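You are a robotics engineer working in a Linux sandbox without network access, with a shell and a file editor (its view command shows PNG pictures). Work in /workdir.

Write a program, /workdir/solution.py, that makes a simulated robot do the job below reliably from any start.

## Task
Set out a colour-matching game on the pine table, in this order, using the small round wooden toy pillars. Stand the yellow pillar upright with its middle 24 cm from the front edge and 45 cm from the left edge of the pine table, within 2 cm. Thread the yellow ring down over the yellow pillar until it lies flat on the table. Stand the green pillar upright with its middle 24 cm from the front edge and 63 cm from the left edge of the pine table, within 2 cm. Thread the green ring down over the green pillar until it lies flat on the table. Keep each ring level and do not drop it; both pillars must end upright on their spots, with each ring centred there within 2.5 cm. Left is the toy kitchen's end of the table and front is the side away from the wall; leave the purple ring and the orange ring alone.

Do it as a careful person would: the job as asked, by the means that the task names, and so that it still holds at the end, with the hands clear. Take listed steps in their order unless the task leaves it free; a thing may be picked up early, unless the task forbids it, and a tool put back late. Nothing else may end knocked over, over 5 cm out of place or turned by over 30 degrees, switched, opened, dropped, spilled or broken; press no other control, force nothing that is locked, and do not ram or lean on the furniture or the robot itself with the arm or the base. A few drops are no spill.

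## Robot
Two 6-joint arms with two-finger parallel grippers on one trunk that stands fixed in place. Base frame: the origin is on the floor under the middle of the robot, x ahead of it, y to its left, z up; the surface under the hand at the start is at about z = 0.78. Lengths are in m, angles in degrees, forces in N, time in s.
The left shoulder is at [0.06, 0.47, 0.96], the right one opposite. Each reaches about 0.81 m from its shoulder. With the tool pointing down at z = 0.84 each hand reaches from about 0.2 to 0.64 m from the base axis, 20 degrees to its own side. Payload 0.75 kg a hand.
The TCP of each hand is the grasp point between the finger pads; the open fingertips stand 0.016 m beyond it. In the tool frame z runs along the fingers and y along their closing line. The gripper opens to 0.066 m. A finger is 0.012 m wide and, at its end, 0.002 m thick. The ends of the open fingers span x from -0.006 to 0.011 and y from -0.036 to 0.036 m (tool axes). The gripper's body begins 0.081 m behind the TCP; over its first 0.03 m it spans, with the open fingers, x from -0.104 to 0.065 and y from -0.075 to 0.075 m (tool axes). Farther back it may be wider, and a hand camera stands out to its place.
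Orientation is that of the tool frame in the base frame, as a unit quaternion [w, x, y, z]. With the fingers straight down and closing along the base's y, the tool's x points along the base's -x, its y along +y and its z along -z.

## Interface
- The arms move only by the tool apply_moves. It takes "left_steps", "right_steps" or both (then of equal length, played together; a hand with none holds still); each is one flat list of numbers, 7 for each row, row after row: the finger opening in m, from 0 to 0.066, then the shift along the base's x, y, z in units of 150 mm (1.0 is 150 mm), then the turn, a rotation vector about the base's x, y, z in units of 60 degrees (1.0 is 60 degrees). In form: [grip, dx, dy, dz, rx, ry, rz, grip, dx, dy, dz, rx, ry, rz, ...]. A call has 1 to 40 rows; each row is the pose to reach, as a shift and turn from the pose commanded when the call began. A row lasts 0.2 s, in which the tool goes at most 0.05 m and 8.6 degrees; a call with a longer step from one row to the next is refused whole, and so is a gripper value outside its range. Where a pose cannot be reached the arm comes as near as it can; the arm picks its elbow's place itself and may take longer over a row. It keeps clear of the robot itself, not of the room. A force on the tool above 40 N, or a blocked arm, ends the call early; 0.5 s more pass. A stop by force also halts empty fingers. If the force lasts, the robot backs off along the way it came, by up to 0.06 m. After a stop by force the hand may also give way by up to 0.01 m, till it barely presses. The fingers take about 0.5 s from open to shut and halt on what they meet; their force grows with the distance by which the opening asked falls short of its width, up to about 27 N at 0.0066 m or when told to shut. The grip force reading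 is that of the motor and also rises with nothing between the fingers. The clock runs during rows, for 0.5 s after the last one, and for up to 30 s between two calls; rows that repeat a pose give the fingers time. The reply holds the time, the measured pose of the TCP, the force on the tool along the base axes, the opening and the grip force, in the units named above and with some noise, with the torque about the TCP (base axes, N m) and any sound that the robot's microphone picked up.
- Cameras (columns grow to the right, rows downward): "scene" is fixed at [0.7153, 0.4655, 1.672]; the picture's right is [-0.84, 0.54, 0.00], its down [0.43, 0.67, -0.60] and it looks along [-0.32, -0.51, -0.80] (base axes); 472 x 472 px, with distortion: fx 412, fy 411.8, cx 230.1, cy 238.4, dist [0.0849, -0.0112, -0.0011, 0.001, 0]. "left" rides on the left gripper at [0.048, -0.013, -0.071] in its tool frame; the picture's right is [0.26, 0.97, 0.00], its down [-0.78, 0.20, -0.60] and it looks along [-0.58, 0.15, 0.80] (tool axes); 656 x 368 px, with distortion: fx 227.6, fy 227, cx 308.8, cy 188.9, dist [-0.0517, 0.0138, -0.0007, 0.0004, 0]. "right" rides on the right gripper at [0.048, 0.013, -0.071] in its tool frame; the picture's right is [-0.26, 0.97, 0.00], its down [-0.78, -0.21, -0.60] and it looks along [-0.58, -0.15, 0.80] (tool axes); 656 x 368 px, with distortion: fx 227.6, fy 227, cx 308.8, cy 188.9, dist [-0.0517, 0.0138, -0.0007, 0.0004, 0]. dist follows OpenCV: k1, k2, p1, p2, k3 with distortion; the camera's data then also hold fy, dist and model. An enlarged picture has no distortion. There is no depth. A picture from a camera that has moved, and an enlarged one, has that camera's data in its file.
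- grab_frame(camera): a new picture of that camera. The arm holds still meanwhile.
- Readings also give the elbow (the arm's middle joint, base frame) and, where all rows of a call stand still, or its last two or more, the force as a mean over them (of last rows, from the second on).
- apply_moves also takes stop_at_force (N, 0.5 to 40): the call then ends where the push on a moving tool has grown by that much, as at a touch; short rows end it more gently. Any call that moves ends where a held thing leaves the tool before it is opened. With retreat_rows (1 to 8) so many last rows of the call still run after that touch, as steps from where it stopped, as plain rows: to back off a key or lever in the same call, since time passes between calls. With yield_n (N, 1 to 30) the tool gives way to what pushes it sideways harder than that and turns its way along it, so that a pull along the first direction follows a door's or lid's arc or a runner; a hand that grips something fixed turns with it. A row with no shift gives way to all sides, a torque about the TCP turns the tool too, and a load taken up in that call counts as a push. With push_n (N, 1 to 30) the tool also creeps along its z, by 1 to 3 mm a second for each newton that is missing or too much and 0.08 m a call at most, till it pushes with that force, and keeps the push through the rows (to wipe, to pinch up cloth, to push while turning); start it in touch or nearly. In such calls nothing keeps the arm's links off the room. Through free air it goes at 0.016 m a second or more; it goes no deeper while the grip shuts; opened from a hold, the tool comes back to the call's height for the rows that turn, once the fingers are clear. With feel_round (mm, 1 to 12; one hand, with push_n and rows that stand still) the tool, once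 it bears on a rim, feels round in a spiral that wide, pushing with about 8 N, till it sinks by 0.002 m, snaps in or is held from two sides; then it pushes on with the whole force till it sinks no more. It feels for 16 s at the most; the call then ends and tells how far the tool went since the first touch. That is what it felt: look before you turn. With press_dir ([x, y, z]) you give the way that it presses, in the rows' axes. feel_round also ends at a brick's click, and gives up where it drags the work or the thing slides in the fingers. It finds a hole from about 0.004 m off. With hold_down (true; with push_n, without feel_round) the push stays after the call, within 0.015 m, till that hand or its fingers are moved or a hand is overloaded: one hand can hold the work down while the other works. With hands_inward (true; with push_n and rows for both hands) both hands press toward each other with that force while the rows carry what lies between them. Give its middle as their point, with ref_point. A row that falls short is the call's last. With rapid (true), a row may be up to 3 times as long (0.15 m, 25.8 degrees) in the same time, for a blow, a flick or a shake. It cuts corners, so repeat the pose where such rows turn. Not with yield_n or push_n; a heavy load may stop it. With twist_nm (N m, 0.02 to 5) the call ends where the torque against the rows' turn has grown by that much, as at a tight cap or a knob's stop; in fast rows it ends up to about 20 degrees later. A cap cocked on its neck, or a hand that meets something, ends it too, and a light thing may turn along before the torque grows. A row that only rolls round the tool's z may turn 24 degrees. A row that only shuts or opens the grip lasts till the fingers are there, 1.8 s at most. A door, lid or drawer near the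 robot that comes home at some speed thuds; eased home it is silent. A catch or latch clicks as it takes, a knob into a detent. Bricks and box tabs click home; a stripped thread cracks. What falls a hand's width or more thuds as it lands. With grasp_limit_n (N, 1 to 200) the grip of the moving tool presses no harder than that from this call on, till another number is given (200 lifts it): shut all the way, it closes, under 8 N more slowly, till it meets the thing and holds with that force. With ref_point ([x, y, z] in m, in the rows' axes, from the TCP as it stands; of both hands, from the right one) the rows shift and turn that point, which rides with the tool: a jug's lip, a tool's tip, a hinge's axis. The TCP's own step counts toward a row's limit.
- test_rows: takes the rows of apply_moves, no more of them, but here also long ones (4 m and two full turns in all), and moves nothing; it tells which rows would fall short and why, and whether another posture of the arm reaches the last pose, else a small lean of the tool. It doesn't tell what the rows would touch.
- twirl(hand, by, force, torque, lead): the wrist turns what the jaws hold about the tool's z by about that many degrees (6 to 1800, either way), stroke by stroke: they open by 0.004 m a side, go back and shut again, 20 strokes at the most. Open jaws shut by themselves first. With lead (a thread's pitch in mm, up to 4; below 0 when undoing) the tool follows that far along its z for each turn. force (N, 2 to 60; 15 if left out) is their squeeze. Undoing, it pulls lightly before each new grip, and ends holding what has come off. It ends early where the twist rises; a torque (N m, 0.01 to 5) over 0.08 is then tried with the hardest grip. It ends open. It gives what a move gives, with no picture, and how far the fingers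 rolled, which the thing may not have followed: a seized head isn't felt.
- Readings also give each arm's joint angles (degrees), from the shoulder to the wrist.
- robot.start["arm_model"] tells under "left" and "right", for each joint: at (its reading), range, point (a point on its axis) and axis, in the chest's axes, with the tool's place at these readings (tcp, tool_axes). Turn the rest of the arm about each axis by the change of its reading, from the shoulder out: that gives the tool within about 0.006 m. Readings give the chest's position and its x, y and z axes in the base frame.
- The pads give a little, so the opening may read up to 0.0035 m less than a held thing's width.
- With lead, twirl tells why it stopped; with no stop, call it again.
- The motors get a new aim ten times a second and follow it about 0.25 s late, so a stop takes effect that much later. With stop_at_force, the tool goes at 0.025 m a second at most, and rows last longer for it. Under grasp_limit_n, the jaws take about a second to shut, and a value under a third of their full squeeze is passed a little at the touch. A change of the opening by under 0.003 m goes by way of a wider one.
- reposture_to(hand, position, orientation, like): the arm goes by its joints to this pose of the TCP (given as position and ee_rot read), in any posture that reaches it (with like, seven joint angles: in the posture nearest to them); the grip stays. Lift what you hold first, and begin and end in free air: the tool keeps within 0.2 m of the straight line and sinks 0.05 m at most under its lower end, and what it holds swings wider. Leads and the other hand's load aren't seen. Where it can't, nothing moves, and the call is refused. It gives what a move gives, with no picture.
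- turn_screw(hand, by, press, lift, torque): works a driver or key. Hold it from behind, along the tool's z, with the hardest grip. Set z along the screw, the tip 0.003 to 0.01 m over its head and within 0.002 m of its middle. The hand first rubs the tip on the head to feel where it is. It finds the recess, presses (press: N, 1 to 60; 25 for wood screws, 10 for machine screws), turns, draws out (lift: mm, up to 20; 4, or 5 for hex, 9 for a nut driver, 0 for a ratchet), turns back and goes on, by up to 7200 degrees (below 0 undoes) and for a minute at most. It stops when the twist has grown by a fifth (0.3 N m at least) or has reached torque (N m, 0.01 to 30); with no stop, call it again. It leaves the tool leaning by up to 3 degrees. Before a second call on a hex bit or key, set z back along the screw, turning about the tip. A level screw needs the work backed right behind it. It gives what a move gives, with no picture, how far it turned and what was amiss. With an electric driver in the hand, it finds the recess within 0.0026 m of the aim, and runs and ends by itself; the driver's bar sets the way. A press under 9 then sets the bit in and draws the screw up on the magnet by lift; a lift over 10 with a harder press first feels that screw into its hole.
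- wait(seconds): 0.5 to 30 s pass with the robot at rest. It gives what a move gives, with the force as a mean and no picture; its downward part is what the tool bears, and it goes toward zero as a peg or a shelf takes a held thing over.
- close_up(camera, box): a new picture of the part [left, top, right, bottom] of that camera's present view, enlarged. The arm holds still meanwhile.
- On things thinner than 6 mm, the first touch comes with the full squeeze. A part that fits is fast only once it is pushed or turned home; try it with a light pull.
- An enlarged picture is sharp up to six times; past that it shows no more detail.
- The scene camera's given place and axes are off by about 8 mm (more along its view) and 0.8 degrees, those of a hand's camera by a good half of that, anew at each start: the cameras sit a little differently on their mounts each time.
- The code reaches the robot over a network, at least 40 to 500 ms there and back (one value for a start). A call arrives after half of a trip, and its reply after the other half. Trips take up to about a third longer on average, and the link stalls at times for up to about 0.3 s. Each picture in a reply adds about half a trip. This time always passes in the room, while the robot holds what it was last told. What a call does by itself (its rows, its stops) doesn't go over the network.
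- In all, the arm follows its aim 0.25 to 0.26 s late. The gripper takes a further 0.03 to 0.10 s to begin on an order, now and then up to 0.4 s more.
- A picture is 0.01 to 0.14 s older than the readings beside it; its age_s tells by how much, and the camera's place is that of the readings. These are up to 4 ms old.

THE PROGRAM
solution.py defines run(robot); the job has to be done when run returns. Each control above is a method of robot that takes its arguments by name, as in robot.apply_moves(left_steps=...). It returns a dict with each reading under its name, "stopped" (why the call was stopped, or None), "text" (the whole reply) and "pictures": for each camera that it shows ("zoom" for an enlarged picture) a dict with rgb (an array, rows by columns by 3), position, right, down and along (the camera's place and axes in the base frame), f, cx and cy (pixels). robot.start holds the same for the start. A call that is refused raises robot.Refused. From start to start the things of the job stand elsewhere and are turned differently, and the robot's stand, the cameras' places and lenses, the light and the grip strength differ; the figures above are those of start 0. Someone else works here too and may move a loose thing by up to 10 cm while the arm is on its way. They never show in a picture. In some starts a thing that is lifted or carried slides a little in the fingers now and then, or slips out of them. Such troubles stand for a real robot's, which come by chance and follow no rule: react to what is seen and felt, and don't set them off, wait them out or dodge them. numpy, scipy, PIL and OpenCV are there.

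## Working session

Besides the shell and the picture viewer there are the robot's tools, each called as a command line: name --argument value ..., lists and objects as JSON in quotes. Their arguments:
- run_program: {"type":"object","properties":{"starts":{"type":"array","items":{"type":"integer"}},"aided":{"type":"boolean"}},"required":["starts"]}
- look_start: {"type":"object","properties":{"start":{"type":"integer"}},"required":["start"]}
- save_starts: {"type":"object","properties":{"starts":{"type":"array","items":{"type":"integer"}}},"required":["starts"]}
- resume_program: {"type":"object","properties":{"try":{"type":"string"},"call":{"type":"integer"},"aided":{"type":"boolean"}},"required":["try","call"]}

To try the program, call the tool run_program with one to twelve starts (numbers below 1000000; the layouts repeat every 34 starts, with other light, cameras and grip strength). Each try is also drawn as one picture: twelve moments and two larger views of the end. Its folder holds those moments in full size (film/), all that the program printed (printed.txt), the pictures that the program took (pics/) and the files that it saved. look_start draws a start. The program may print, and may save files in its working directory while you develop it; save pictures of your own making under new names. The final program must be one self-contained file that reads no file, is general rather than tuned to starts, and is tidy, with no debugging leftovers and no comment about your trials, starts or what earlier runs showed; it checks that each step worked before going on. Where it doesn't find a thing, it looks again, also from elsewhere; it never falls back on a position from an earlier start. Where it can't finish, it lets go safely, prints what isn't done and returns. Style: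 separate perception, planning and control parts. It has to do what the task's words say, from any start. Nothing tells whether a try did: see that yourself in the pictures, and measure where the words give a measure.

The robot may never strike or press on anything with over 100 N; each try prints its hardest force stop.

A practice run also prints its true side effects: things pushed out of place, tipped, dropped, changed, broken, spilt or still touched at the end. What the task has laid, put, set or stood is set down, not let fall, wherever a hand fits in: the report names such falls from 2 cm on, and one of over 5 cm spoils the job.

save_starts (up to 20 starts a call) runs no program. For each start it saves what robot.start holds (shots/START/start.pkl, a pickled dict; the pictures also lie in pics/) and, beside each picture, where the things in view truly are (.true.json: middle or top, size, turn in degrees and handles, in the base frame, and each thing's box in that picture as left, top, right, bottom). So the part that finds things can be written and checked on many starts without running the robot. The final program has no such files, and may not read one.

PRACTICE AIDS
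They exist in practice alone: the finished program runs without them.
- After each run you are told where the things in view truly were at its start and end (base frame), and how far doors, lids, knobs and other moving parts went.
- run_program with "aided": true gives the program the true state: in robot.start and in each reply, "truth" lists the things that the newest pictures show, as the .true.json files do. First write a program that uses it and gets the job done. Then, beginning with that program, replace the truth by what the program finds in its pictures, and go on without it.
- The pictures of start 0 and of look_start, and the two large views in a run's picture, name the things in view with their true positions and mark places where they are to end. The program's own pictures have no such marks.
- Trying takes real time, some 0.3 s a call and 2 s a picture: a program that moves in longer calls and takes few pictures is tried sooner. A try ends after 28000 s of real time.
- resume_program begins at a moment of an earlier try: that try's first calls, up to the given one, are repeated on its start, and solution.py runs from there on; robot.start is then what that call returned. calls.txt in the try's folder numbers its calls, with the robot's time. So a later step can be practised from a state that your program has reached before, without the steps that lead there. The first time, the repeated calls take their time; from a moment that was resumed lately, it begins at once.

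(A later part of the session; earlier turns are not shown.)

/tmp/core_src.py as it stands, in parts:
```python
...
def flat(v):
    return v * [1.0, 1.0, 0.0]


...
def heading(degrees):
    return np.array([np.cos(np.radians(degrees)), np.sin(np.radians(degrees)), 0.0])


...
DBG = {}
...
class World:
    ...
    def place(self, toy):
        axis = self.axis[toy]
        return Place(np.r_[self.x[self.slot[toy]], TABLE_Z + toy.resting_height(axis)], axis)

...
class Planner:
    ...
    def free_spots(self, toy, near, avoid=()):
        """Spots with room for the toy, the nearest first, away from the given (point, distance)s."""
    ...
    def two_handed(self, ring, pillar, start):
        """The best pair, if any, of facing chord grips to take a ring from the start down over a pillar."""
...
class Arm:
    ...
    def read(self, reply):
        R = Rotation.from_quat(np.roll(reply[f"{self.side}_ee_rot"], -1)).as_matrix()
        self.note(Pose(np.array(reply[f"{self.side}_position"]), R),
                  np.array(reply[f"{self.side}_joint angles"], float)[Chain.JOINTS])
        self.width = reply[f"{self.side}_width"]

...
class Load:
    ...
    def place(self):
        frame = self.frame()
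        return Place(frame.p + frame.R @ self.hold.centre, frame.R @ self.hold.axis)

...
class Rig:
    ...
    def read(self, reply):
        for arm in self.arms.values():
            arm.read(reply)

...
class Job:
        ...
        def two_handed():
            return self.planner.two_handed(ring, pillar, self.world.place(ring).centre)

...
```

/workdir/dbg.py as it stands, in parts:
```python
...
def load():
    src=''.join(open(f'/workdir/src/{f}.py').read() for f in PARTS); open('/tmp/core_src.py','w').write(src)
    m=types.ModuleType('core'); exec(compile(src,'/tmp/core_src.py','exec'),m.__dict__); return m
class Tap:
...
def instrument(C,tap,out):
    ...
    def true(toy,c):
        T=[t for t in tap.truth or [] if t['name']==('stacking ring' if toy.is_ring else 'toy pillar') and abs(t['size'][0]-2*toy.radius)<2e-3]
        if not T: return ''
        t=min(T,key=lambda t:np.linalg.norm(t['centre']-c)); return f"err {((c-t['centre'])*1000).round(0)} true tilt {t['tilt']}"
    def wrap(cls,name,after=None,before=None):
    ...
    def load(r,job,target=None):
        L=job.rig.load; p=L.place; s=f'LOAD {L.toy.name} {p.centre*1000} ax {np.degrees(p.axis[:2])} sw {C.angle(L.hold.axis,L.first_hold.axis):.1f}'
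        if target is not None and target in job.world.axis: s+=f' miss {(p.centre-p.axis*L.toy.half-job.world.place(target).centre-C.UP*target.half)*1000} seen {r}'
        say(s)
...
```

```bash
cd /workdir && cp -r src src_v6 && grep "==\|SETBACK\|\] fingers" runs/041_start24/trace.txt | tr '\n' ';' | cut -c1-2600; echo; n=$(grep -n SETBACK runs/041_start24/trace.txt | head -1 | cut -d: -f1); sed -n "$((n-16)),$((n+22))p" runs/041_start24/trace.txt | sed -E 's/ hue [0-9.]+//; s/ sup .* d / d /; s/ true tilt/ tt/' | cut -c1-150
```

```text
[2 t2] == survey;[17 t16] == take yellow pillar;[24 t29] fingers left 0.0289 6.6;[25 t30] fingers left 0.0285 19.2;[27 t32] == carry;[29 t36] == lower;[32 t40] == release;[33 t41] fingers left 0.0536 0.1;[36 t44] == take yellow ring;[44 t56] fingers left 0.0648 4.4;[45 t57] fingers left 0.064 17.7;[47 t59] == carry;[48 t62] == start_onto yellow pillar;[50 t64] SETBACK the yellow ring has crept in the fingers;[50 t64] == let_go;[51 t66] == lower;[62 t81] == release;[63 t82] fingers left 0.0659 0.0;[68 t88] == survey;[74 t96] == take yellow ring;[83 t111] fingers left 0.0644 4.9;[84 t112] fingers left 0.0636 19.3;[86 t114] == carry;[87 t116] == start_onto yellow pillar;[99 t133] == lower;[106 t143] == release;[107 t144] fingers left 0.0659 0.1;[111 t148] == take green pillar;[118 t160] fingers right 0.0289 7.7;[119 t161] fingers right 0.0285 19.0;[121 t163] == carry;[123 t168] == lower;[125 t172] == release;[126 t173] fingers right 0.0536 0.0;[129 t177] == stage green ring green pillar;[129 t177] == take green ring;[136 t189] fingers right 0.0337 4.5;[137 t190] fingers right 0.0329 18.6;[139 t192] == carry;[141 t198] == lower;[146 t205] == release;[147 t207] fingers right 0.0488 0.2;[150 t211] == take green ring;[150 t211] SETBACK no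 hand can move the green ring;[150 t211] == make_way green ring;[150 t211] == move_aside green ring;[150 t211] == take green ring;[157 t222] fingers right 0.03 8.2;[158 t223] fingers right 0.0296 19.3;[160 t225] == carry;[162 t230] == lower;[163 t231] == release;[164 t233] fingers right 0.0485 0.1;[167 t237] == stage green ring green pillar;[167 t237] == take green ring;[174 t249] fingers right 0.0329 8.5;[175 t250] fingers right 0.0326 19.5;[177 t252] == carry;[179 t257] == lower;[182 t260] == release;[183 t262] fingers right 0.0485 0.0;[186 t266] == take green ring;[186 t266] SETBACK no hand can move the green ring;[186 t266] == make_way green ring;[186 t266] == move_aside green ring;[186 t266] == take green ring;[193 t276] fingers right 0.0333 7.3;[194 t278] fingers right 0.0329 18.9;[196 t280] == carry;[198 t284] == lower;[201 t288] == release;[202 t290] fingers right 0.0488 0.0;[205 t294] == stage green ring green pillar;[205 t294] == take green ring;[212 t306] fingers right 0.0337 8.4;[213 t307] fingers right 0.0333 19.0;[215 t309] == carry;[217 t314] == lower;[220 t319] == release;[221 t320] fingers right 0.0485 0.0;[224 t324] == take green ring;[224 t324] SETBACK no hand can move the green ring;[224 t324] == make_way green ring;[224 t324] == move_aside green ring;[224 t324] == take green ring;[233 t338] fingers right 0.

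[39 t50] move l [469.5 233.2 821. ] e [-0.6  0.1 -1.1] r 0.1 w 65.5 F [-12   7   3]
[40 t50]    see yellow ring [498.4 217.4 792.7] ax [0.4 0.3] sh 0.84 d [ 0.5  0.7 -0.3] err [ 9.  3. -0.] tt 0
[41 t52] move l [476.1 229.7 786. ] e [-0.5 -0.2  0.2] r 0.3 w 65.5 F [-12   7   4]
[42 t52]    see yellow ring [497.9 217.6 792.7] ax [0.3 0.1] sh 0.83 d [-0.2  0.6 -0.3] err [ 9.  4. -0.] tt 0
[43 t54] move l [487.9 221.9 786.4] e [-0.6  0.6 -0.3] r 0.2 w 65.5 F [-14   9   2]
[44 t56] fingers left 0.0648 4.4
[45 t57] fingers left 0.064 17.7
[46 t59] move l [488.2 221.9 798. ] e [-0.4  0.3 -0.8] r 0.0 w 64.0 F [  0   1 -10]
[47 t59]    see yellow ring [499.6 216.4 803.8] ax [-0.2  0.3] sh 0.87 d [ 1.8 -0.7 -0.2] err [10.  3. -0.] tt 0
[47 t59] LOAD yellow ring [499.6 216.4 803.8] ax [-0.2  0.3] sw 0.3
[47 t59] == carry
[48 t62] move l [482.6 151.9 798.2] e [-0.8  0.2 -1.2] r 0.4 w 59.6 F [-14  12   2]
[48 t62] == start_onto yellow pillar
[49 t64] move l [481.9 152.1 860.2] e [ 0.5 -0.3  0.9] r 0.2 w 59.6 F [ 2 -2 -9]
[50 t64]    see yellow ring [494.4 139.6 866.6] ax [-0.4 -1.1] sh 0.89 d [ 2.1 -3.6 -1.1] err [10.  3. -0.] tt 1
[50 t64] LOAD yellow ring [494.4 139.6 866.6] ax [-0.4 -1.1] sw 1.0
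[50 t64] SETBACK the yellow ring has crept in the fingers
[50 t64] == let_go
[51 t66] == lower
[52 t68] move l [482.5 151.5 845.5] e [ 0.2 -0.6 -0.4] r 0.2 w 59.6 F [ 2 -2  6]
[53 t68]    see yellow ring [494.6 138.9 851.1] ax [ 0.1 -0.1] sh 0.88 d [-0. -0.  0.] err [10.  3.  0.] tt 0
[53 t68] LOAD yellow ring [494.6 138.9 851.1] ax [ 0.1 -0.1] sw 1.1
[54 t71] move l [482.6 151.5 829.2] e [-0.3 -0.2 -0.2] r 0.2 w 59.6 F [ 3 -3  6]
[55 t71]    see yellow ring [494.4 139.3 835. ] ax [ 0.1 -0.1] sh 0.88 d [-0. -0.  0.] err [10.  3.  0.] tt 0
[55 t71] LOAD yellow ring [494.4 139.3 835. ] ax [ 0.1 -0.1] sw 1.0
[56 t74] move l [482.6 151.5 813.1] e [-0.3  0.2  0.2] r 0.3 w 59.6 F [ 3 -2  6]
[57 t74]    see yellow ring [494.2 139.5 819.2] ax [ 0.2 -0.2] sh 0.88 d [-0.  0.  0.] err [10.  2.  0.] tt 0
[57 t74] LOAD yellow ring [494.2 139.5 819.2] ax [ 0.2 -0.2] sw 1.1
[58 t76] move l [482.6 151.5 797.3] e [-0.6  0.5  0.2] r 0.1 w 59.6 F [ 4 -3  6]
[59 t76]    see yellow ring [493.7 139.8 803.5] ax [-0.1  0.3] sh 0.88 d [ 0. -0. -0.] err [10.  3. -0.] tt 0
[59 t76] LOAD yellow ring [493.7 139.8 803.5] ax [-0.1  0.3] sw 1.0
[60 t78] move l [482.6 151.5 792. ] e [ 1.1 -0.2  0.7] r 0.4 w 59.6 F [-13   8   4]
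[61 t78]    see yellow ring [495.4 139.1 799.3] ax [-0.3  0.2] sh 0.87 d [-0.   0.1  0. ] err [9. 3. 0.] tt 0
[61 t78] LOAD yellow ring [495.4 139.1 799.3] ax [-0.3  0.2] sw 1.1
[62 t81] move l [482.6 151.4 784. ] e [ 1.6 -0.9  2.8] r 0.7 w 59.6 F [ 3 -3  9]
[62 t81] == release
[62 t81]    put yellow ring
[63 t82] fingers left 0.0659 0.0
[64 t83] move l [478.3 157.1 818. ] e [ 0.1 -0.1 -0.6] r 0.3 w 65.9 F [ 14 -12  -6]
```

```bash
cd /workdir && grep "==\|SETBACK" runs/041_start24/trace.txt | tail -32 | tr '\n' ';' | cut -c1-1200; echo; cat > q21.py <<'E'
import dbg,pickle,glob,sys,numpy as np,time,types
C=dbg.load()
def job_at(run,call):
    d=pickle.loads(pickle.load(open(glob.glob(f'/workdir/runs/{run}*/snaps.pkl')[0],'rb'))[call])
    job=C.Job(types.SimpleNamespace(start=d['start'])); w=job.world
    w.x,w.P,w.edge_votes=d['x'],d['P'],d['votes']; w.axis={t:d['axis'][t.name] for t in job.toys if t.name in d['axis']}; job.planner.bare,job.planner.covered=d['maps']
    return job
if __name__=='__main__':
  for call in map(int,sys.argv[2:]):
    job=job_at(sys.argv[1],call); w=job.world; ring,pil=job.rings['green'],job.pillars['green']
    job.planner.two_handed(ring,pil,w.place(ring).centre); print(call,{t.name:(w.place(t).centre[:2]*1000).round().tolist() for t in w.axis},'cost now',C.DBG['cost'])
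    beside=w.place(pil).centre-C.heading(0)*(ring.radius+pil.radius+.025); out=[]
    for spot in C.islice(job.planner.free_spots(ring,C.flat(beside)+C.UP*.78),8):
        t=time.process_time(); o=job.planner.two_handed(ring,pil,spot+C.UP*ring.half); out.append(f"{spot[:2]*1000} {C.DBG['cost']:.1f}")
    print('   ',*out,f'{time.process_time()-t:.1f}s')
E
python3 q21.py 041_start24 129 150 167 186; python3 - <<'E'
import sys; sys.path.insert(0,'/workdir')
from q21 import *
import re
out=[]
for d in sorted(glob.glob('runs/04[01]*')+glob.glob('runs/035*')):
    T=open(d+'/trace.txt').read().split('== start_onto green')[0]; n=int(re.findall(r'\[(\d+) t\d+\] == take green ring',T)[-1]); job=job_at(d[5:],n); ring,pil=job.rings['green'],job.pillars['green']
    o=job.planner.two_handed(ring,pil,job.world.place(ring).centre); out.append(f"{d[5:].replace('_start',':')}={C.DBG['cost']:.1f}")
print(*out)
E
```

```text
[263 t384] == take green ring;[263 t384] SETBACK no hand can move the green ring;[263 t384] == make_way green ring;[263 t384] == move_aside green ring;[263 t384] == take green ring;[273 t398] == carry;[275 t402] == lower;[278 t407] == release;[282 t412] == stage green ring green pillar;[282 t412] == take green ring;[292 t427] == carry;[294 t432] == lower;[297 t436] == release;[301 t441] == take green ring;[301 t441] SETBACK no hand can move the green ring;[301 t441] == make_way green ring;[301 t441] == move_aside green ring;[301 t441] == take green ring;[311 t455] == carry;[313 t459] == lower;[314 t461] == release;[318 t466] == stage green ring green pillar;[318 t466] == take green ring;[328 t481] == carry;[330 t485] == lower;[333 t489] == release;[337 t495] == take green ring;[357 t519] == carry;[358 t522] == start_onto green pillar;[386 t554] == lower;[396 t566] ==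 release;[405 t574] == survey;

129 {'yellow ring': [485.0, 67.0], 'green ring': [303.0, -164.0], 'yellow pillar': [485.0, 68.0], 'green pillar': [488.0, -107.0]} cost now 5.722557796019078
    [398. -84.] 9.6 [366. -68.] 7.3 [414. -52.] 12.1 [334. -84.] 7.0 [ 430. -172.] 11.0 [382. -36.] 9.7 [334. -44.] 9.9 [414. -12.] 17.0 0.6s
150 {'yellow ring': [485.0, 67.0], 'green ring': [366.0, -67.0], 'yellow pillar': [485.0, 68.0], 'green pillar': [487.0, -106.0]} cost now 8.095628126193652
    [398. -84.] 9.4 [366. -68.] 7.1 [414. -52.] 11.8 [334. -84.] 6.8 [382. -36.] 9.3 [ 430. -172.] 11.1 [334. -44.] 9.5 [414. -12.] 16.7 0.6s
167 {'yellow ring': [486.0, 67.0], 'green ring': [327.0, -2.0], 'yellow pillar': [486.0, 68.0], 'green pillar': [487.0, -106.0]} cost now 17.394542592890602
    [398. -84.] 9.4 [366. -68.] 7.2 [414. -52.] 11.7 [334. -84.] 6.9 [382. -36.] 9.4 [ 430. -172.] 11.0 [334. -44.] 9.5 [414. -12.] 16.6 0.6s
186 {'yellow ring': [486.0, 67.0], 'green ring': [366.0, -66.0], 'yellow pillar': [486.0, 69.0], 'green pillar': [487.0, -106.0]} cost now 8.095556518669648
    [398. -84.] 9.4 [366. -68.] 7.2 [414. -52.] 11.6 [334. -84.] 6.8 [382. -36.] 9.3 [ 430. -172.] 10.9 [334. -44.] 9.5 [430. -20.] 11.9 0.5s
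035:12=3.7 035:17=5.6 035:22=3.3 035:23=3.7 035:26=3.4 035:27=3.2 035:28=3.5 035:6=5.9 040:12=3.5 040:17=5.5 040:31=3.3 040:4=6.8 041:10=5.6 041:14=5.4 041:16=5.4 041:24=8.0 041:4=5.9 041:5=5.8
```

```bash
cd /workdir && cat src/p3_planning.py
```

```text
# ---------------------------------------------------------------------------------------------
# Planning
# ---------------------------------------------------------------------------------------------

# A way to hold a toy: the hand's pose about the toy's middle, the opening to come in with, the least
# and the most opening that a good hold can have, and the way to go toward the toy before shutting.
Grip = namedtuple("Grip", "pose opening widths nudge", defaults=[0.0])
# Upright cylinders to keep clear of: middles on the table, radii, and heights of their tops.
Obstacles = namedtuple("Obstacles", "middles radii tops")
Option = namedtuple("Option", "cost side pose grip")

TRAVEL_HEIGHT = 0.09
LOW_LIFT, HIGH_LIFT = 0.012, 0.074  # of a toy above the table, and above the pillars
YAWS = np.arange(0, 360, 15)


def leaning(lean, back=heading(0)):
    """Tool axes with a level closing line, leaning toward the camera's side, which faces back."""
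    sin, cos = np.sin(np.radians(lean)), np.cos(np.radians(lean))
    x, z = cos * back - sin * UP, -sin * back - cos * UP
    return np.array([x, np.cross(z, x), z]).T


def waist_grip(pillar, lean, rise=0.0):
    """Round the middle of a pillar, or so much above it."""
    width = 2 * pillar.radius
    return Grip(Pose(UP * rise, leaning(lean)), width + 0.024, (width - 0.008, width + 0.003))


def chord_grip(ring, lean):
    """Across a ring's outside, short of its middle, so that the hole stays free."""
    clear, touching = np.sqrt(np.array([ring.radius + 0.004, 0.965 * ring.radius]) ** 2 - (OPEN / 2) ** 2)
    height = 0.006 if ring.radius < 0.04 else 0.009
    tips = np.array([clear + Fingers.TIP_HALF, 0, height - ring.half])
    return Grip(Pose(tips, leaning(lean)), OPEN, (0.054, 0.067), clear - touching)


def wall_grip(ring, lean):
    """Across a ring's wall, with one finger in the hole."""
    wall = ring.radius - BORE
    middle = np.array([0, BORE + wall / 2, 0.0])
    return Grip(Pose(middle, leaning(lean)), wall + 0.016, (wall - 0.007, wall + 0.006))


def plain_grips(toy, axis):
    """The ways for one hand to move a toy about, the best first."""
    if toy.is_ring:
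        return [wall_grip(toy, lean) for lean in (5, 15)]
    if axis[2] < 0.7:
        return [waist_grip(toy, lean) for lean in (45, -35)]
    return [waist_grip(toy, lean) for lean in (15, 25, 5, 35)] + [waist_grip(toy, 10, 0.01)]


def miss(pose, goal):
    """How far a hand is from its goal; height counts for less."""
    return norm((pose.p - goal.p) * [1, 1, 0.6])


def shifted(pose, shift):
    return Pose(pose.p + shift, pose.R)


def backed_off(pose, height=TRAVEL_HEIGHT):
    """The pose drawn back along the fingers until their tips are at this height."""
    return shifted(pose, pose.R[:, 2] * min(0, (TABLE_Z + height - pose.p[2]) / pose.R[2, 2]))


def between(a, b, share):
    return Pose(a.p + (b.p - a.p) * share, turn(rotvec_of(b.R @ a.R.T) * share) @ a.R)


def clearance(points, obstacles):
    """The least distance from any of the points to any of the obstacles."""
    beside = norm(points[:, None, :2] - obstacles.middles[:, :2]) - obstacles.radii
    return np.maximum(beside, points[:, 2:] - obstacles.tops).min(initial=1.0)


def headroom(pose, opening):
    """How far a hand can sink before it meets the table."""
    return (pose.p + Fingers(opening).hull() @ pose.R.T)[:, 2].min() - TABLE_Z


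def footprint(toy, centre):
    """Points round the underside of a toy."""
    return centre - UP * toy.half + toy.radius * np.array([heading(a) for a in range(0, 360, 15)])


class Planner:
    """Chooses grips, carrying heights and free spots from what the world holds."""

    def __init__(self, world):
        self.world = world
        x, y = np.meshgrid(np.arange(0.15, 0.66, 0.008), np.arange(-0.5, 0.66, 0.008))
        self.cells = np.c_[x.ravel(), y.ravel(), np.full(x.size, TABLE_Z)]
        self.bare, self.covered = np.zeros((2, x.size), bool)

    def map_clutter(self, view, is_clear):
        """Note where a view shows bare pine, and where it shows something other than the toys."""
        pixels = view.project(self.cells)
        colours = view.colours(pixels)
        seen = view.shows(pixels) & is_clear(self.cells) & ~is_robot(colours)
        for toy in self.world.axis:
            place = self.world.place(toy)
            near = seen & (norm(self.cells - place.centre) < 0.14)
            seen[near] = ~toy.hides(place, self.cells[near], view.pose.p, 0.015)
        self.bare |= seen & (woodiness(colours) > 0.36)
        self.covered |= seen

    def on_table(self, points, margin):
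        corner, outward = self.world.table()
        return np.all([(points - corner) @ out < -margin for out in outward.values()], 0)

    def clutter(self, near, span):
        cells = self.cells[self.covered & ~self.bare & self.on_table(self.cells, 0.03)
                           & (norm(self.cells - near) < span)]
        return Obstacles(cells, np.full(len(cells), 0.005), np.full(len(cells), TABLE_Z + 0.04))

    def toys(self, excepted):
        rows = []
        for toy in self.world.axis.keys() - {excepted}:
            centre, axis = self.world.place(toy)
            radius = toy.radius if axis[2] > 0.7 else np.hypot(toy.radius, toy.half)
            rows.append([*centre, radius, 2 * centre[2] - TABLE_Z])
        rows = np.reshape(rows, (-1, 5))
        return Obstacles(rows[:, :3], rows[:, 3], rows[:, 4])

    def strain(self, side, pose):
        """How awkward a pose is for an arm: 0 when easy, infinite when too near a limit.

        A stretched arm is awkward too, since its friction reads as a large force on the tool.
        """
        chain = self.world.chains[side]
        wrist = pose.p - 0.216 * pose.R[:, 2] - chain.shoulder
        if norm(wrist) > 0.6:
            return np.inf
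        swing = (bearing(pose.R[:, 0]) - bearing(-wrist) + 180) % 360 - 180
        sense = chain.axes[0, 2]
        q = chain.solve(shifted(pose, -pose.R @ TIP),
                        np.array([sense * bearing(wrist), 20, 70, 0, 90, -sense * swing]))
        if q is None:
            return np.inf
        spare = min((q - chain.limits[:, 0]).min(), (chain.limits[:, 1] - q).min(),
                    q[4] - 18, 100 - abs(q[3]), 150 - abs(q[5]))
        stretch = max(0, norm(wrist) - 0.5) / 0.06
        return np.inf if spare < 3 else max(0, 1 - spare / 25) ** 2 + stretch ** 4

    def best_yaw(self, side, grip, centre, toy, yaws=YAWS, lift=LOW_LIFT):
        """The best way, if any, to turn a grip about the upright through the centre, and to lift it so far."""
        toys, clutter = self.toys(toy), self.clutter(centre, 0.15)
        hand, ranked = Fingers(grip.opening).hull(), []
        to_shoulder = flat(self.world.chains[side].shoulder - centre)
        for yaw in yaws:
            R = turn(UP * np.radians(yaw))
            pose = Pose(centre + R @ grip.pose.p, R @ grip.pose.R)
            points = pose.p + hand @ pose.R.T
            room = clearance(points, toys)
            if room > 0.005 and points[:, 2].min() > TABLE_Z + 0.001:
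                cost = (angle(flat(pose.R[:, 0]), to_shoulder) / 70) ** 2 + 4 * max(0, 1 - room / 0.025) ** 2
                ranked.append((cost + 3 * (clearance(points, clutter) < 0.008), pose))
        best = None
        for cost, pose in sorted(ranked, key=lambda entry: entry[0]):
            if best and cost >= best.cost:
                break
            cost += 2 * max(self.strain(side, other)
                            for other in (pose, backed_off(pose), shifted(pose, UP * lift)))
            if cost < (best.cost if best else np.inf):
                best = Option(cost, side, pose, grip)
        return best

    def pick(self, toy, grips, target, lift=LOW_LIFT):
        """The best way, if any, for one hand to take a toy that it can also set down at the target."""
        centre, axis = self.world.place(toy)
        options = []
        for side in self.world.chains:
            for rank, grip in enumerate(grips):
                end, yaws = grip, YAWS
                if axis[2] < 0.7:
                    end, yaws = self.stood_up(grip), bearing(axis) + np.array([0, 180])
                take = self.best_yaw(side, grip, centre, toy, yaws)
                leave = take and self.best_yaw(side, end, target + UP * toy.half, toy, lift=lift)
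                if leave:
                    options.append(take._replace(cost=take.cost + leave.cost + 0.4 * rank))
        return sorted(options, key=lambda option: option.cost)[:1]

    @staticmethod
    def stood_up(grip):
        """The grip on a lying pillar once the hand has swung the pillar upright."""
        swing = turn(np.array([0, np.pi / 2, 0]) * np.sign(grip.pose.R[0, 2]))
        return grip._replace(pose=Pose(swing @ grip.pose.p, swing @ grip.pose.R))

    def carrying_height(self, toy, start, end, hands):
        """The least lift at which a toy and its hands pass everything on their way.

        The toy's middle goes from start to end; hands holds each one's opening, first and last pose.
        """
        toys, clutter = self.toys(toy), self.clutter((start + end) / 2, 0.35)
        shares = np.linspace(0, 1, 14)
        load = np.concatenate([footprint(toy, start + (end - start) * share) for share in shares])
        poses = [(opening, between(first, last, share)) for opening, first, last in hands for share in shares]
        points = np.concatenate([load] + [pose.p + Fingers(opening).hull() @ pose.R.T for opening, pose in poses])
        for lift in (LOW_LIFT, 0.036, 0.046):
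            if clearance(points + UP * lift, toys) > 0.008 and clearance(load + UP * lift, clutter) > 0.003:
                return lift
        return HIGH_LIFT

    def free_spots(self, toy, near, avoid=()):
        """Spots with room for the toy, the nearest first, away from the given (point, distance)s."""
        spots = self.cells[self.on_table(self.cells, toy.radius + 0.015) & (norm(self.cells - near) < 0.3)]
        for point, distance in avoid:
            spots = spots[norm(flat(spots - point)) > distance]
        toys, clutter = self.toys(toy), self.clutter(near, 0.4)
        spots = spots[np.argsort(norm(spots - near))]
        while len(spots):
            spot, spots = spots[0], spots[1:]
            if min(clearance(spot[None], toys) - 0.008, clearance(spot[None], clutter)) > toy.radius + 0.012:
                yield spot
                spots = spots[norm(spots - spot) > 0.035]

    @staticmethod
    def mismatch(left, right):
        """How badly two hands' poses go together: they should face each other, and lean well apart."""
        spread = angle(left.R[:, 2], right.R[:, 2])
        if spread < 66:  # the grippers' bodies would meet
            return np.inf
        return (angle(flat(left.R[:, 0]), -flat(right.R[:, 0])) / 20) ** 2 + ((spread - 74) / 10) ** 2

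    def two_handed(self, ring, pillar, start):
        """The best pair, if any, of facing chord grips to take a ring from the start down over a pillar."""
        end = flat(self.world.place(pillar).centre) + UP * start[2]
        choices = []
        for side in self.world.chains:
            options = []
            for yaw in np.arange(-45, 46, 7.5) + 90 * np.sign(self.world.chains[side].shoulder[1]):
                for grip in (chord_grip(ring, lean) for lean in (30, 34, 38, 42)):
                    take = self.best_yaw(side, grip, start, ring, [yaw])
                    leave = take and self.best_yaw(side, grip, end, ring, [yaw], HIGH_LIFT)
                    if leave:
                        options.append(take._replace(cost=take.cost + leave.cost))
            choices.append(options)
        pairs = [(a.cost + b.cost + self.mismatch(a.pose, b.pose), a, b) for a in choices[0] for b in choices[1]]
        cost, *options = min(pairs, key=lambda pair: pair[0], default=[np.inf])
        DBG['cost'] = cost
        return options if cost < 8 else []
```

```bash
cd /workdir && cat src/p5_job.py | sed -n 1,420p
```

```text
# ---------------------------------------------------------------------------------------------
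# Looking
# ---------------------------------------------------------------------------------------------

class Scout:
    """Points the hands' cameras and feeds what they show into the world."""

    # Where the left and the right camera look from: (x, left y, right y, the hand's lean).
    LOOKOUTS = [(0.245, 0.42, -0.15, -8), (0.27, 0.36, -0.11, 2), (0.31, 0.30, -0.15, 12),
                (0.24, 0.47, -0.28, -3), (0.245, 0.30, -0.10, -8), (0.33, 0.46, -0.25, 6)]

    def __init__(self, toys, world, planner, rig):
        self.toys, self.world, self.planner, self.rig = toys, world, planner, rig
        self.lookouts = list(self.LOOKOUTS)  # the one that last served comes first
        self.may_lie = set()  # pillars that may have fallen over

    def covers(self, toy, place, eye):
        """The fingers and the other toys that hide part of a toy at this place."""
        others = [(other, self.world.place(other)) for other in self.world.axis]
        others += [(Fingers(arm.width), arm.pose) for arm in self.rig.arms.values()]
        others += [(self.rig.load.toy, self.rig.load.place)] if self.rig.load else []
        outline = toy.outline(place.centre[None], place.axis, eye)[0][0]
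        return [(other, at) for other, at in others if other is not toy and other.hides(at, outline, eye, 0.002).any()]

    def is_plausible(self, toy, found):
        """Whether a toy found in a new place is within the play area, and is not a part of another."""
        for other in self.world.axis.keys() - {toy}:
            distance = norm(flat(self.world.place(other).centre - found.centre))
            if other.colour == toy.colour and 0.01 < distance < other.radius + toy.radius - 0.006:
                return False
        return found.centre[0] < 0.66

    def close_view(self, arm, *places):
        points = [toy.outline(at.centre[None], at.axis, arm.camera().p)[0][0] for toy, at in places]
        return arm.view(arm.box_round(np.concatenate(points), 0.012))

    def sight(self, view, toy, place):
        return find_toy(view, toy, [place], NEAR, self.covers(toy, place, view.pose.p))

    def recognise(self, arm, view, toy, may_have_moved=False):
        """Measure a toy in a view; True if it is on the table where it was."""
        view.pose = arm.camera()
        found = toy in self.world.axis and self.sight(view, toy, self.world.place(toy))
        return bool(found) and self.world.see_toy(arm.camera, toy, found, may_have_moved and is_sure(found))

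    def recognise_all(self, arm, view):
        return {toy for toy in self.toys if self.recognise(arm, view, toy)}

    def confirm(self, arm, toy):
        """Measure a toy in an enlarged picture; True if it is about where it was."""
        return (toy in self.world.axis and arm.looks_at(self.world.place(toy).centre)
                and self.recognise(arm, self.close_view(arm, (toy, self.world.place(toy))), toy, True))

    def search(self, arm, view, toy):
        """Look for a toy all over a view; True if it is found and an enlarged picture bears that out."""
        view.pose = arm.camera()
        middle = flat(view.pose.p) + heading(0) * 0.1
        for axes in ([UP], [heading(yaw) for yaw in range(0, 180, 15) if toy in self.may_lie]):
            found = find_toy(view, toy, [Place(middle + UP * (TABLE_Z + toy.resting_height(axis)), axis)
                                         for axis in axes], 0.36)
            if found and self.is_plausible(toy, found):
                place = Place(found.centre, found.axis)
                found = self.sight(self.close_view(arm, (toy, place)), toy, place)
                if found and is_sure(found) and self.world.see_toy(arm.camera, toy, found, True):
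                    return True
        return False

    def inspect(self, arms, toy):
        """Measure a toy closely, and search for it if it has gone."""
        if not (any([self.confirm(arm, toy) for arm in arms])
                or any(self.search(arm, arm.view(), toy) for arm in arms)):
            raise Setback(f"the {toy.name} is not where it was")

    def measure_table(self, arm, view, lean):
        for name, wanted in (("front", lean < 0), ("left", arm.side == "left")):
            view.pose, (_, outward) = arm.camera(), self.world.table()
            origin = flat(view.pose.p) + UP * TABLE_Z + outward[name] * 0.08 * (name == "left")
            points = find_table_edge(view, origin, outward[name], arm.is_clear) if wanted else None
            if points is not None:
                self.world.see_edge(arm.camera, name, points)
        view.pose = arm.camera()
        self.planner.map_clutter(view, arm.is_clear)

    def survey(self, least=1):
        """Look over the table from above, from several places if need be, for its edges and the toys."""
        missing, arms = set(self.toys), self.rig.arms.values()
        for count, (x, left, right, lean) in enumerate(self.lookouts, 1):
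            goals = {}
            for arm, y, back in zip(arms, (left, right), (165, 195)):
                R = leaning(lean, heading(back))
                goals[arm] = Pose(np.array([x, y, TABLE_Z + 0.39]) + R @ (TIP - arm.mount.p), R)
                arm.opening = OPEN
            self.rig.travel(goals)
            for arm in arms:
                if not arm.calibrated:
                    arm.calibrate()
            views = {arm: arm.view() for arm in arms if arm.calibrated}
            for arm, view in views.items():
                missing -= self.recognise_all(arm, view)
            for toy in filter(missing.__contains__, self.toys):
                if (any(self.confirm(arm, toy) for arm in views)
                        or any(self.search(arm, view, toy) for arm, view in views.items())):
                    missing.remove(toy)
                    for arm, view in views.items():
                        self.recognise(arm, view, toy)
            for arm, view in views.items():
                self.measure_table(arm, view, lean)
            if count >= least and not missing and len(views) == 2 and min(self.world.edge_votes.values()) >= 2:
                self.lookouts.insert(0, self.lookouts.pop(count - 1))
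                return
        for toy in missing:
            self.world.forget(toy)

    def sight_load(self, view):
        """The held toy in a view: where it was, or else swung on the fingertips or left on the table."""
        load, fits = self.rig.load, []
        guesses = [load.swung(swing) for swing in (0, 12, -12, 24, -24)]
        guesses.append(Place(load.place.centre - UP * load.lift, load.place.axis))
        for guess in guesses:
            covers = self.covers(load.toy, guess, view.pose.p)
            fits += filter(None, [find_toy(view, load.toy, [guess], 0.009, covers, loose=True)])
            if fits and fits[-1].sharp > 0.55:
                break
        return max((fit for fit in fits if fit.sharp > 0.36), key=lambda fit: fit.sharp, default=None)

    def check_load(self, target=None):
        """Measure how the held toy sits, and with it the toy that it is going to; True if both are seen."""
        load, seen, covariance, target_seen = self.rig.load, [], 0, target is None
        if not load.is_held():
            raise Setback(f"the {load.toy.name} has slipped out")
        for arm in load.arms:
            view = self.close_view(arm, (load.toy, load.place),
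                                   *([(target, self.world.place(target))] if target else []))
            found = self.sight_load(view)
            if found:
                seen.append(self.world.anchored(arm.camera, found))
                covariance = covariance + found.covariance
                load.note(found)
            if len(seen) == 2:
                self.world.see_twice(*seen, covariance)
            target_seen |= bool(target) and self.recognise(arm, view, target, True)
        if seen:
            centre, axis = np.split(np.mean([located(self.world.x) for located in seen], 0), 2)
            load.note(Place(centre, unit(axis)))
        return bool(seen) and target_seen


# ---------------------------------------------------------------------------------------------
# The job
# ---------------------------------------------------------------------------------------------

class Job:
    MIDDLE = np.array([0.33, 0.0, TABLE_Z])  # where both hands reach well

    def __init__(self, robot):
        # Blur makes a light pillar look a little wider than a dark one.
        self.pillars = {"yellow": Toy("yellow", "pillar", 0.0149, 0.06),
                        "green": Toy("green", "pillar", 0.0146, 0.06)}
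        self.rings = {"yellow": Toy("yellow", "ring", 0.0348, 0.026),
                      "green": Toy("green", "ring", 0.0487, 0.026)}
        self.toys = [*self.rings.values(), *self.pillars.values()]
        self.world = World({side: Chain(robot.start, side) for side in ("left", "right")}, self.toys)
        self.planner = Planner(self.world)
        self.rig = Rig(robot, self.world)
        self.arms = self.rig.arms
        self.scout = Scout(self.toys, self.world, self.planner, self.rig)

    # Taking and leaving

    @staticmethod
    def rest_pose(arm):
        return Pose(np.array([0.30, 0.85 * arm.chain.shoulder[1], TABLE_Z + 0.22]), leaning(0, heading(180)))

    def line_up(self, toy, plan):
        """Bring open hands to a toy, looking again at each stage; return their options.

        plan gives one option for each hand that is to hold the toy.
        """
        planned = None
        for _ in range(10):
            centre = self.world.place(toy).centre
            if planned is None or norm(centre - planned) > 0.012:
                options, planned = {self.arms[option.side]: option for option in plan()}, centre
                if not options:
                    raise NoGrip(f"no hand can move the {toy.name}")
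                heights = [2 * (centre[2] - TABLE_Z) + 0.015, 0.0]
                for arm, option in options.items():
                    arm.opening = option.grip.opening
                self.rig.travel({arm: backed_off(options[arm].pose) if arm in options else self.rest_pose(arm)
                                 for arm in self.arms.values()})
                if not any([toy in self.scout.recognise_all(arm, arm.view()) for arm in options]):
                    self.scout.inspect(options, toy)
                continue
            goals = {arm: shifted(option.pose, centre - planned) for arm, option in options.items()}
            if max(miss(arm.pose, goal) for arm, goal in goals.items()) < 0.0018:
                return options
            height = heights.pop(0) if heights else 0.0
            self.rig.settle({arm: backed_off(goal, height) for arm, goal in goals.items()},
                            0.003 if height else 0.0013)
            self.scout.inspect(options, toy)
        raise Setback(f"could not line up with the {toy.name}")

    def take(self, toy, plan):
        grips = {arm: option.grip for arm, option in self.line_up(toy, plan).items()}
        (arm, grip), (centre, axis) = next(iter(grips.items())), self.world.place(toy)
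        if grip.nudge:
            self.rig.move({arm: [shifted(arm.pose, -unit(flat(arm.pose.R[:, 0])) * grip.nudge)] for arm in grips},
                          0.004, learn=False)
        self.world.forget(toy)
        place = Place(centre, axis * -np.sign(axis @ arm.pose.R[:, 2]))
        self.rig.load = Load(toy, grips, place)
        if len(grips) == 2:
            for force in (5, 8.5):
                self.rig.squeeze(force)
        else:
            for force in (6, 22):
                self.rig.fingers(arm, 0.0, grasp_limit_n=force)
        self.rig.load = Load(toy, grips, place)
        if not grip.widths[0] < arm.width < grip.widths[1]:
            raise Setback(f"the fingers have no good hold on the {toy.name}")
        self.rig.shift_load(self.rig.load.place.centre, LOW_LIFT, 0.006, upright=False)
        self.check_hold()

    def check_hold(self):
        load = self.rig.load
        if not (self.scout.check_load() or self.scout.check_load()):
            raise Setback(f"the {load.toy.name} is not seen in the hand")
        if load.has_crept:
            raise Setback(f"the {load.toy.name} has crept in the fingers")

    def carry(self, spot, last_lift=LOW_LIFT, short=0.0):
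        """Take the held toy upright to a spot, or to just short of it, no higher than need be."""
        load = self.rig.load
        toy, rise = load.toy, UP * (TABLE_Z + load.toy.half)
        start, end, hands = flat(load.place.centre) + rise, flat(spot) + rise, load.poses_for(np.zeros(3))
        turned = dict(hands)
        if len(hands) == 1:
            (arm, grip), = load.grips.items()
            option = self.planner.best_yaw(arm.side, grip._replace(pose=hands[arm]), end, toy, lift=last_lift)
            if option is None:
                raise Setback(f"there is no room to set the {toy.name} down")
            turned[arm] = shifted(option.pose, -end)
        end = end + unit(start - end) * min(short, norm(start - end))
        routes = {arm: [shifted(hands[arm], start), shifted(turned[arm], end)] for arm in hands}
        lift = self.planner.carrying_height(toy, start, end, [(arm.width, *routes[arm]) for arm in hands])
        self.rig.move_load({arm: [shifted(pose, UP * lift) for pose in routes[arm]] for arm in hands},
                           0.02 / len(hands))

    def lower(self, spot, upright=True):
        """Lower the held toy on a spot by steps, till it rests or the fingertips are at the table."""
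        load, blocked = self.rig.load, 0
        for _ in range(12):
            before = load.lift
            lift = max(0.005, before - 0.016) if before > 0.009 else -0.003
            self.rig.shift_load(spot, lift, 0.004, upright, learn=lift > 0.006 and not blocked)
            if load.lift < 0.001 or load.headroom < 0.002:
                return
            if lift > 0:
                self.scout.check_load()
            blocked += load.lift > min(before - 0.002, lift + 0.009)
            if blocked > (lift > 0):
                break
        if load.lift > 0.005:
            raise Setback(f"the {load.toy.name} does not come down")

    def release(self):
        """Let go of the toy where it is, and draw the hands back."""
        load, self.rig.load = self.rig.load, None
        axis = load.place.axis
        self.world.put(load.toy, load.place._replace(axis=UP if abs(axis[2]) > 0.7 else unit(flat(axis))))
        if len(load.arms) == 2:
            self.rig.squeeze(0)
        else:
            self.rig.fingers(load.arms[0], load.grips[load.arms[0]].opening)
        for share in (0.4, 1.0):
            self.rig.move({arm: [between(arm.pose, backed_off(arm.pose), share)] for arm in load.arms}, 0.02)
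        return load.arms

    def move_toy(self, toy, spot):
        """Take a toy in one hand and stand it on a spot; spot() gives the newest estimate of that."""
        self.take(toy, lambda: self.planner.pick(toy, plain_grips(toy, self.world.axis[toy]), spot()))
        self.carry(spot())
        self.rig.shift_load(spot(), max(0.01, self.rig.load.lift - 0.004))
        self.lower(spot())
        self.scout.inspect(self.release(), toy)

    def move_aside(self, toy, near):
        """Move a toy to a free spot, clear of where the pillars are to stand; False if it cannot be."""
        avoid = [(self.world.spot(colour), toy.radius + 0.07) for colour in FROM_LEFT]
        avoid.append((self.world.place(toy).centre, 0.04))
        for spot in islice(self.planner.free_spots(toy, flat(near) + UP * TABLE_Z, avoid), 8):
            if self.planner.pick(toy, plain_grips(toy, self.world.axis[toy]), spot):
                self.move_toy(toy, lambda: spot)
                return True
        return False

    def make_way(self, toy):
        """Bring a toy that no hand can deliver to where both reach, or else move its neighbour off."""
        centre = self.world.place(toy).centre
        neighbours = [other for other in self.world.axis
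                      if other is not toy and self.distance(other, centre) < 0.1 and not self.is_done(other.colour)]
        if not (self.move_aside(toy, self.MIDDLE) or any(self.move_aside(other, centre) for other in neighbours)):
            raise Setback(f"no hand can get at the {toy.name}")

    # Threading

    def stage(self, ring, pillar):
        """Bring a ring that is too wide for one hand next to its pillar, where two hands can take it."""
        beside = self.world.place(pillar).centre - heading(0) * (ring.radius + pillar.radius + 0.025)
        for spot in islice(self.planner.free_spots(ring, flat(beside) + UP * TABLE_Z), 8):
            if (self.planner.two_handed(ring, pillar, spot + UP * ring.half)
                    and self.planner.pick(ring, plain_grips(ring, UP), spot)):
                return self.move_toy(ring, lambda: spot)
        raise NoGrip(f"there is no room for both hands at the {ring.name}")

    def gap_to(self, pillar, offset):
        """The way to the mouth of the held ring's hole, from a pillar's top shifted by the offset."""
        centre, axis = self.rig.load.place
        return centre - axis * self.rig.load.toy.half - (self.world.place(pillar).centre + UP * pillar.half + offset)

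    def aim_at(self, pillar, offset):
        """Descend with the held ring to just over a pillar, as often as it takes to arrive well aimed."""
        load, unseen = self.rig.load, 0
        for count in range(12):
            if load.has_crept:
                break
            self.rig.descend(self.world.place(pillar).centre + offset, 2 * pillar.half + offset[2] + 0.004)
            unseen = 0 if self.scout.check_load(pillar) else unseen + 1
            if unseen > 3 or not self.stands(pillar.colour):
                raise Setback(f"the {load.toy.name} is not seen over its pillar")
            gap = self.gap_to(pillar, offset)
            if (not unseen and norm(flat(gap)) < 0.0008 + 0.00015 * count and gap[2] < 0.008
                    and angle(load.place.axis, UP) < 3 + 0.2 * count):
                return
        raise Setback(f"the {load.toy.name} cannot be aimed as it sits in the fingers")

    def dip(self, pillar, offset):
        """Sink the aimed ring by small steps; return how far the whole mouth of its hole got below the top.

        A ring that lags, or swings in the fingers, has met the pillar's top and is pressed no further.
        """
        load, depth = self.rig.load, 0.0
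        closing = self.gap_to(pillar, offset) * [0.5, 0.5, 1]
        while depth < THREADED:
            hold, before = load.hold, depth
            self.rig.sink(-closing - UP * 0.0035)
            seen = self.scout.check_load()
            gap, closing, axis = self.gap_to(pillar, offset), 0, load.place.axis
            if not seen or norm(flat(gap)) > 0.003 or angle(axis, UP) > 9:
                return 0.0
            depth = -gap[2] - BORE * norm(flat(axis))
            if depth < before + 0.0017 or (depth < 0.003 and angle(hold.axis, load.hold.axis) > 0.8):
                break
        return depth

    def start_onto(self, pillar):
        """Get the top of a pillar into the held ring's hole.

        The hole is hardly wider than the arm is precise. So a ring that meets the pillar's top is
        lifted and aimed afresh, in the end a little to one side or another. Where it met the top
        also tells by how much the cameras misjudge the distance along their line of sight.
        """
        load, misjudged = self.rig.load, np.zeros(3)
        self.rig.shift_load(load.place.centre, HIGH_LIFT)
        self.check_hold()
        self.rig.shift_load(self.world.place(pillar).centre, HIGH_LIFT)
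        self.scout.check_load(pillar)
        for count in range(12):
            offset = misjudged + 0.0008 * heading(137 * count) * (count > 3)
            self.aim_at(pillar, offset)
            depth = self.dip(pillar, offset)
            if depth >= THREADED:
                return
            if abs(depth) < 0.003:
                sight = sum(unit(load.place.centre - arm.camera().p) for arm in load.arms)
                misjudged += 0.6 * np.clip(depth, -0.002, 0.002) * sight / -sight[2]
            self.rig.shift_load(load.place.centre, HIGH_LIFT, 0.004, upright=False, learn=False)
        raise Setback(f"the {load.toy.name} would not go over its pillar")

    def thread(self, colour):
        ring, pillar = self.rings[colour], self.pillars[colour]
        spot = flat(self.world.place(pillar).centre) + UP * TABLE_Z

        def one_handed():
            return self.planner.pick(ring, [chord_grip(ring, lean) for lean in (7, 12)], spot, HIGH_LIFT)

        def two_handed():
            return self.planner.two_handed(ring, pillar, self.world.place(ring).centre)

        is_wide = 2 * ring.radius > OPEN + 0.01
        if is_wide and (self.distance(ring, spot) > 0.13 or not two_handed()):
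            self.stage(ring, pillar)
        self.take(ring, two_handed if is_wide else one_handed)
        self.carry(spot, HIGH_LIFT, short=ring.radius + pillar.radius + 0.025)
        self.start_onto(pillar)
        self.lower(self.world.place(pillar).centre)
        arms = self.release()
        if not all([any([self.scout.confirm(arm, toy) for arm in arms]) for toy in (ring, pillar)]):
            raise Setback(f"the {ring.name} is not seen round its pillar")

    def slide_pair(self, colour):
        """Draw a pillar to its spot, and with it the ring that lies round it."""
        ring, pillar, spot = self.rings[colour], self.pillars[colour], self.world.spot(colour)
        grips = [waist_grip(pillar, lean, 0.01) for lean in (10, 20)]
        self.take(pillar, lambda: self.planner.pick(pillar, grips, self.world.place(pillar).centre - UP * pillar.half))
        self.world.put(ring, Place(spot, UP))
        self.rig.shift_load(spot, 0.01, 0.006, learn=False)
        self.lower(spot)
        self.scout.inspect(self.release(), pillar)

    # Keeping track

    def distance(self, toy, point):
        return norm(flat(self.world.place(toy).centre - point))

    def stands(self, colour, tolerance=0.012):
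        pillar = self.pillars[colour]
        return (pillar in self.world.axis and self.world.axis[pillar][2] > 0.7
                and self.distance(pillar, self.world.spot(colour)) < tolerance)
```

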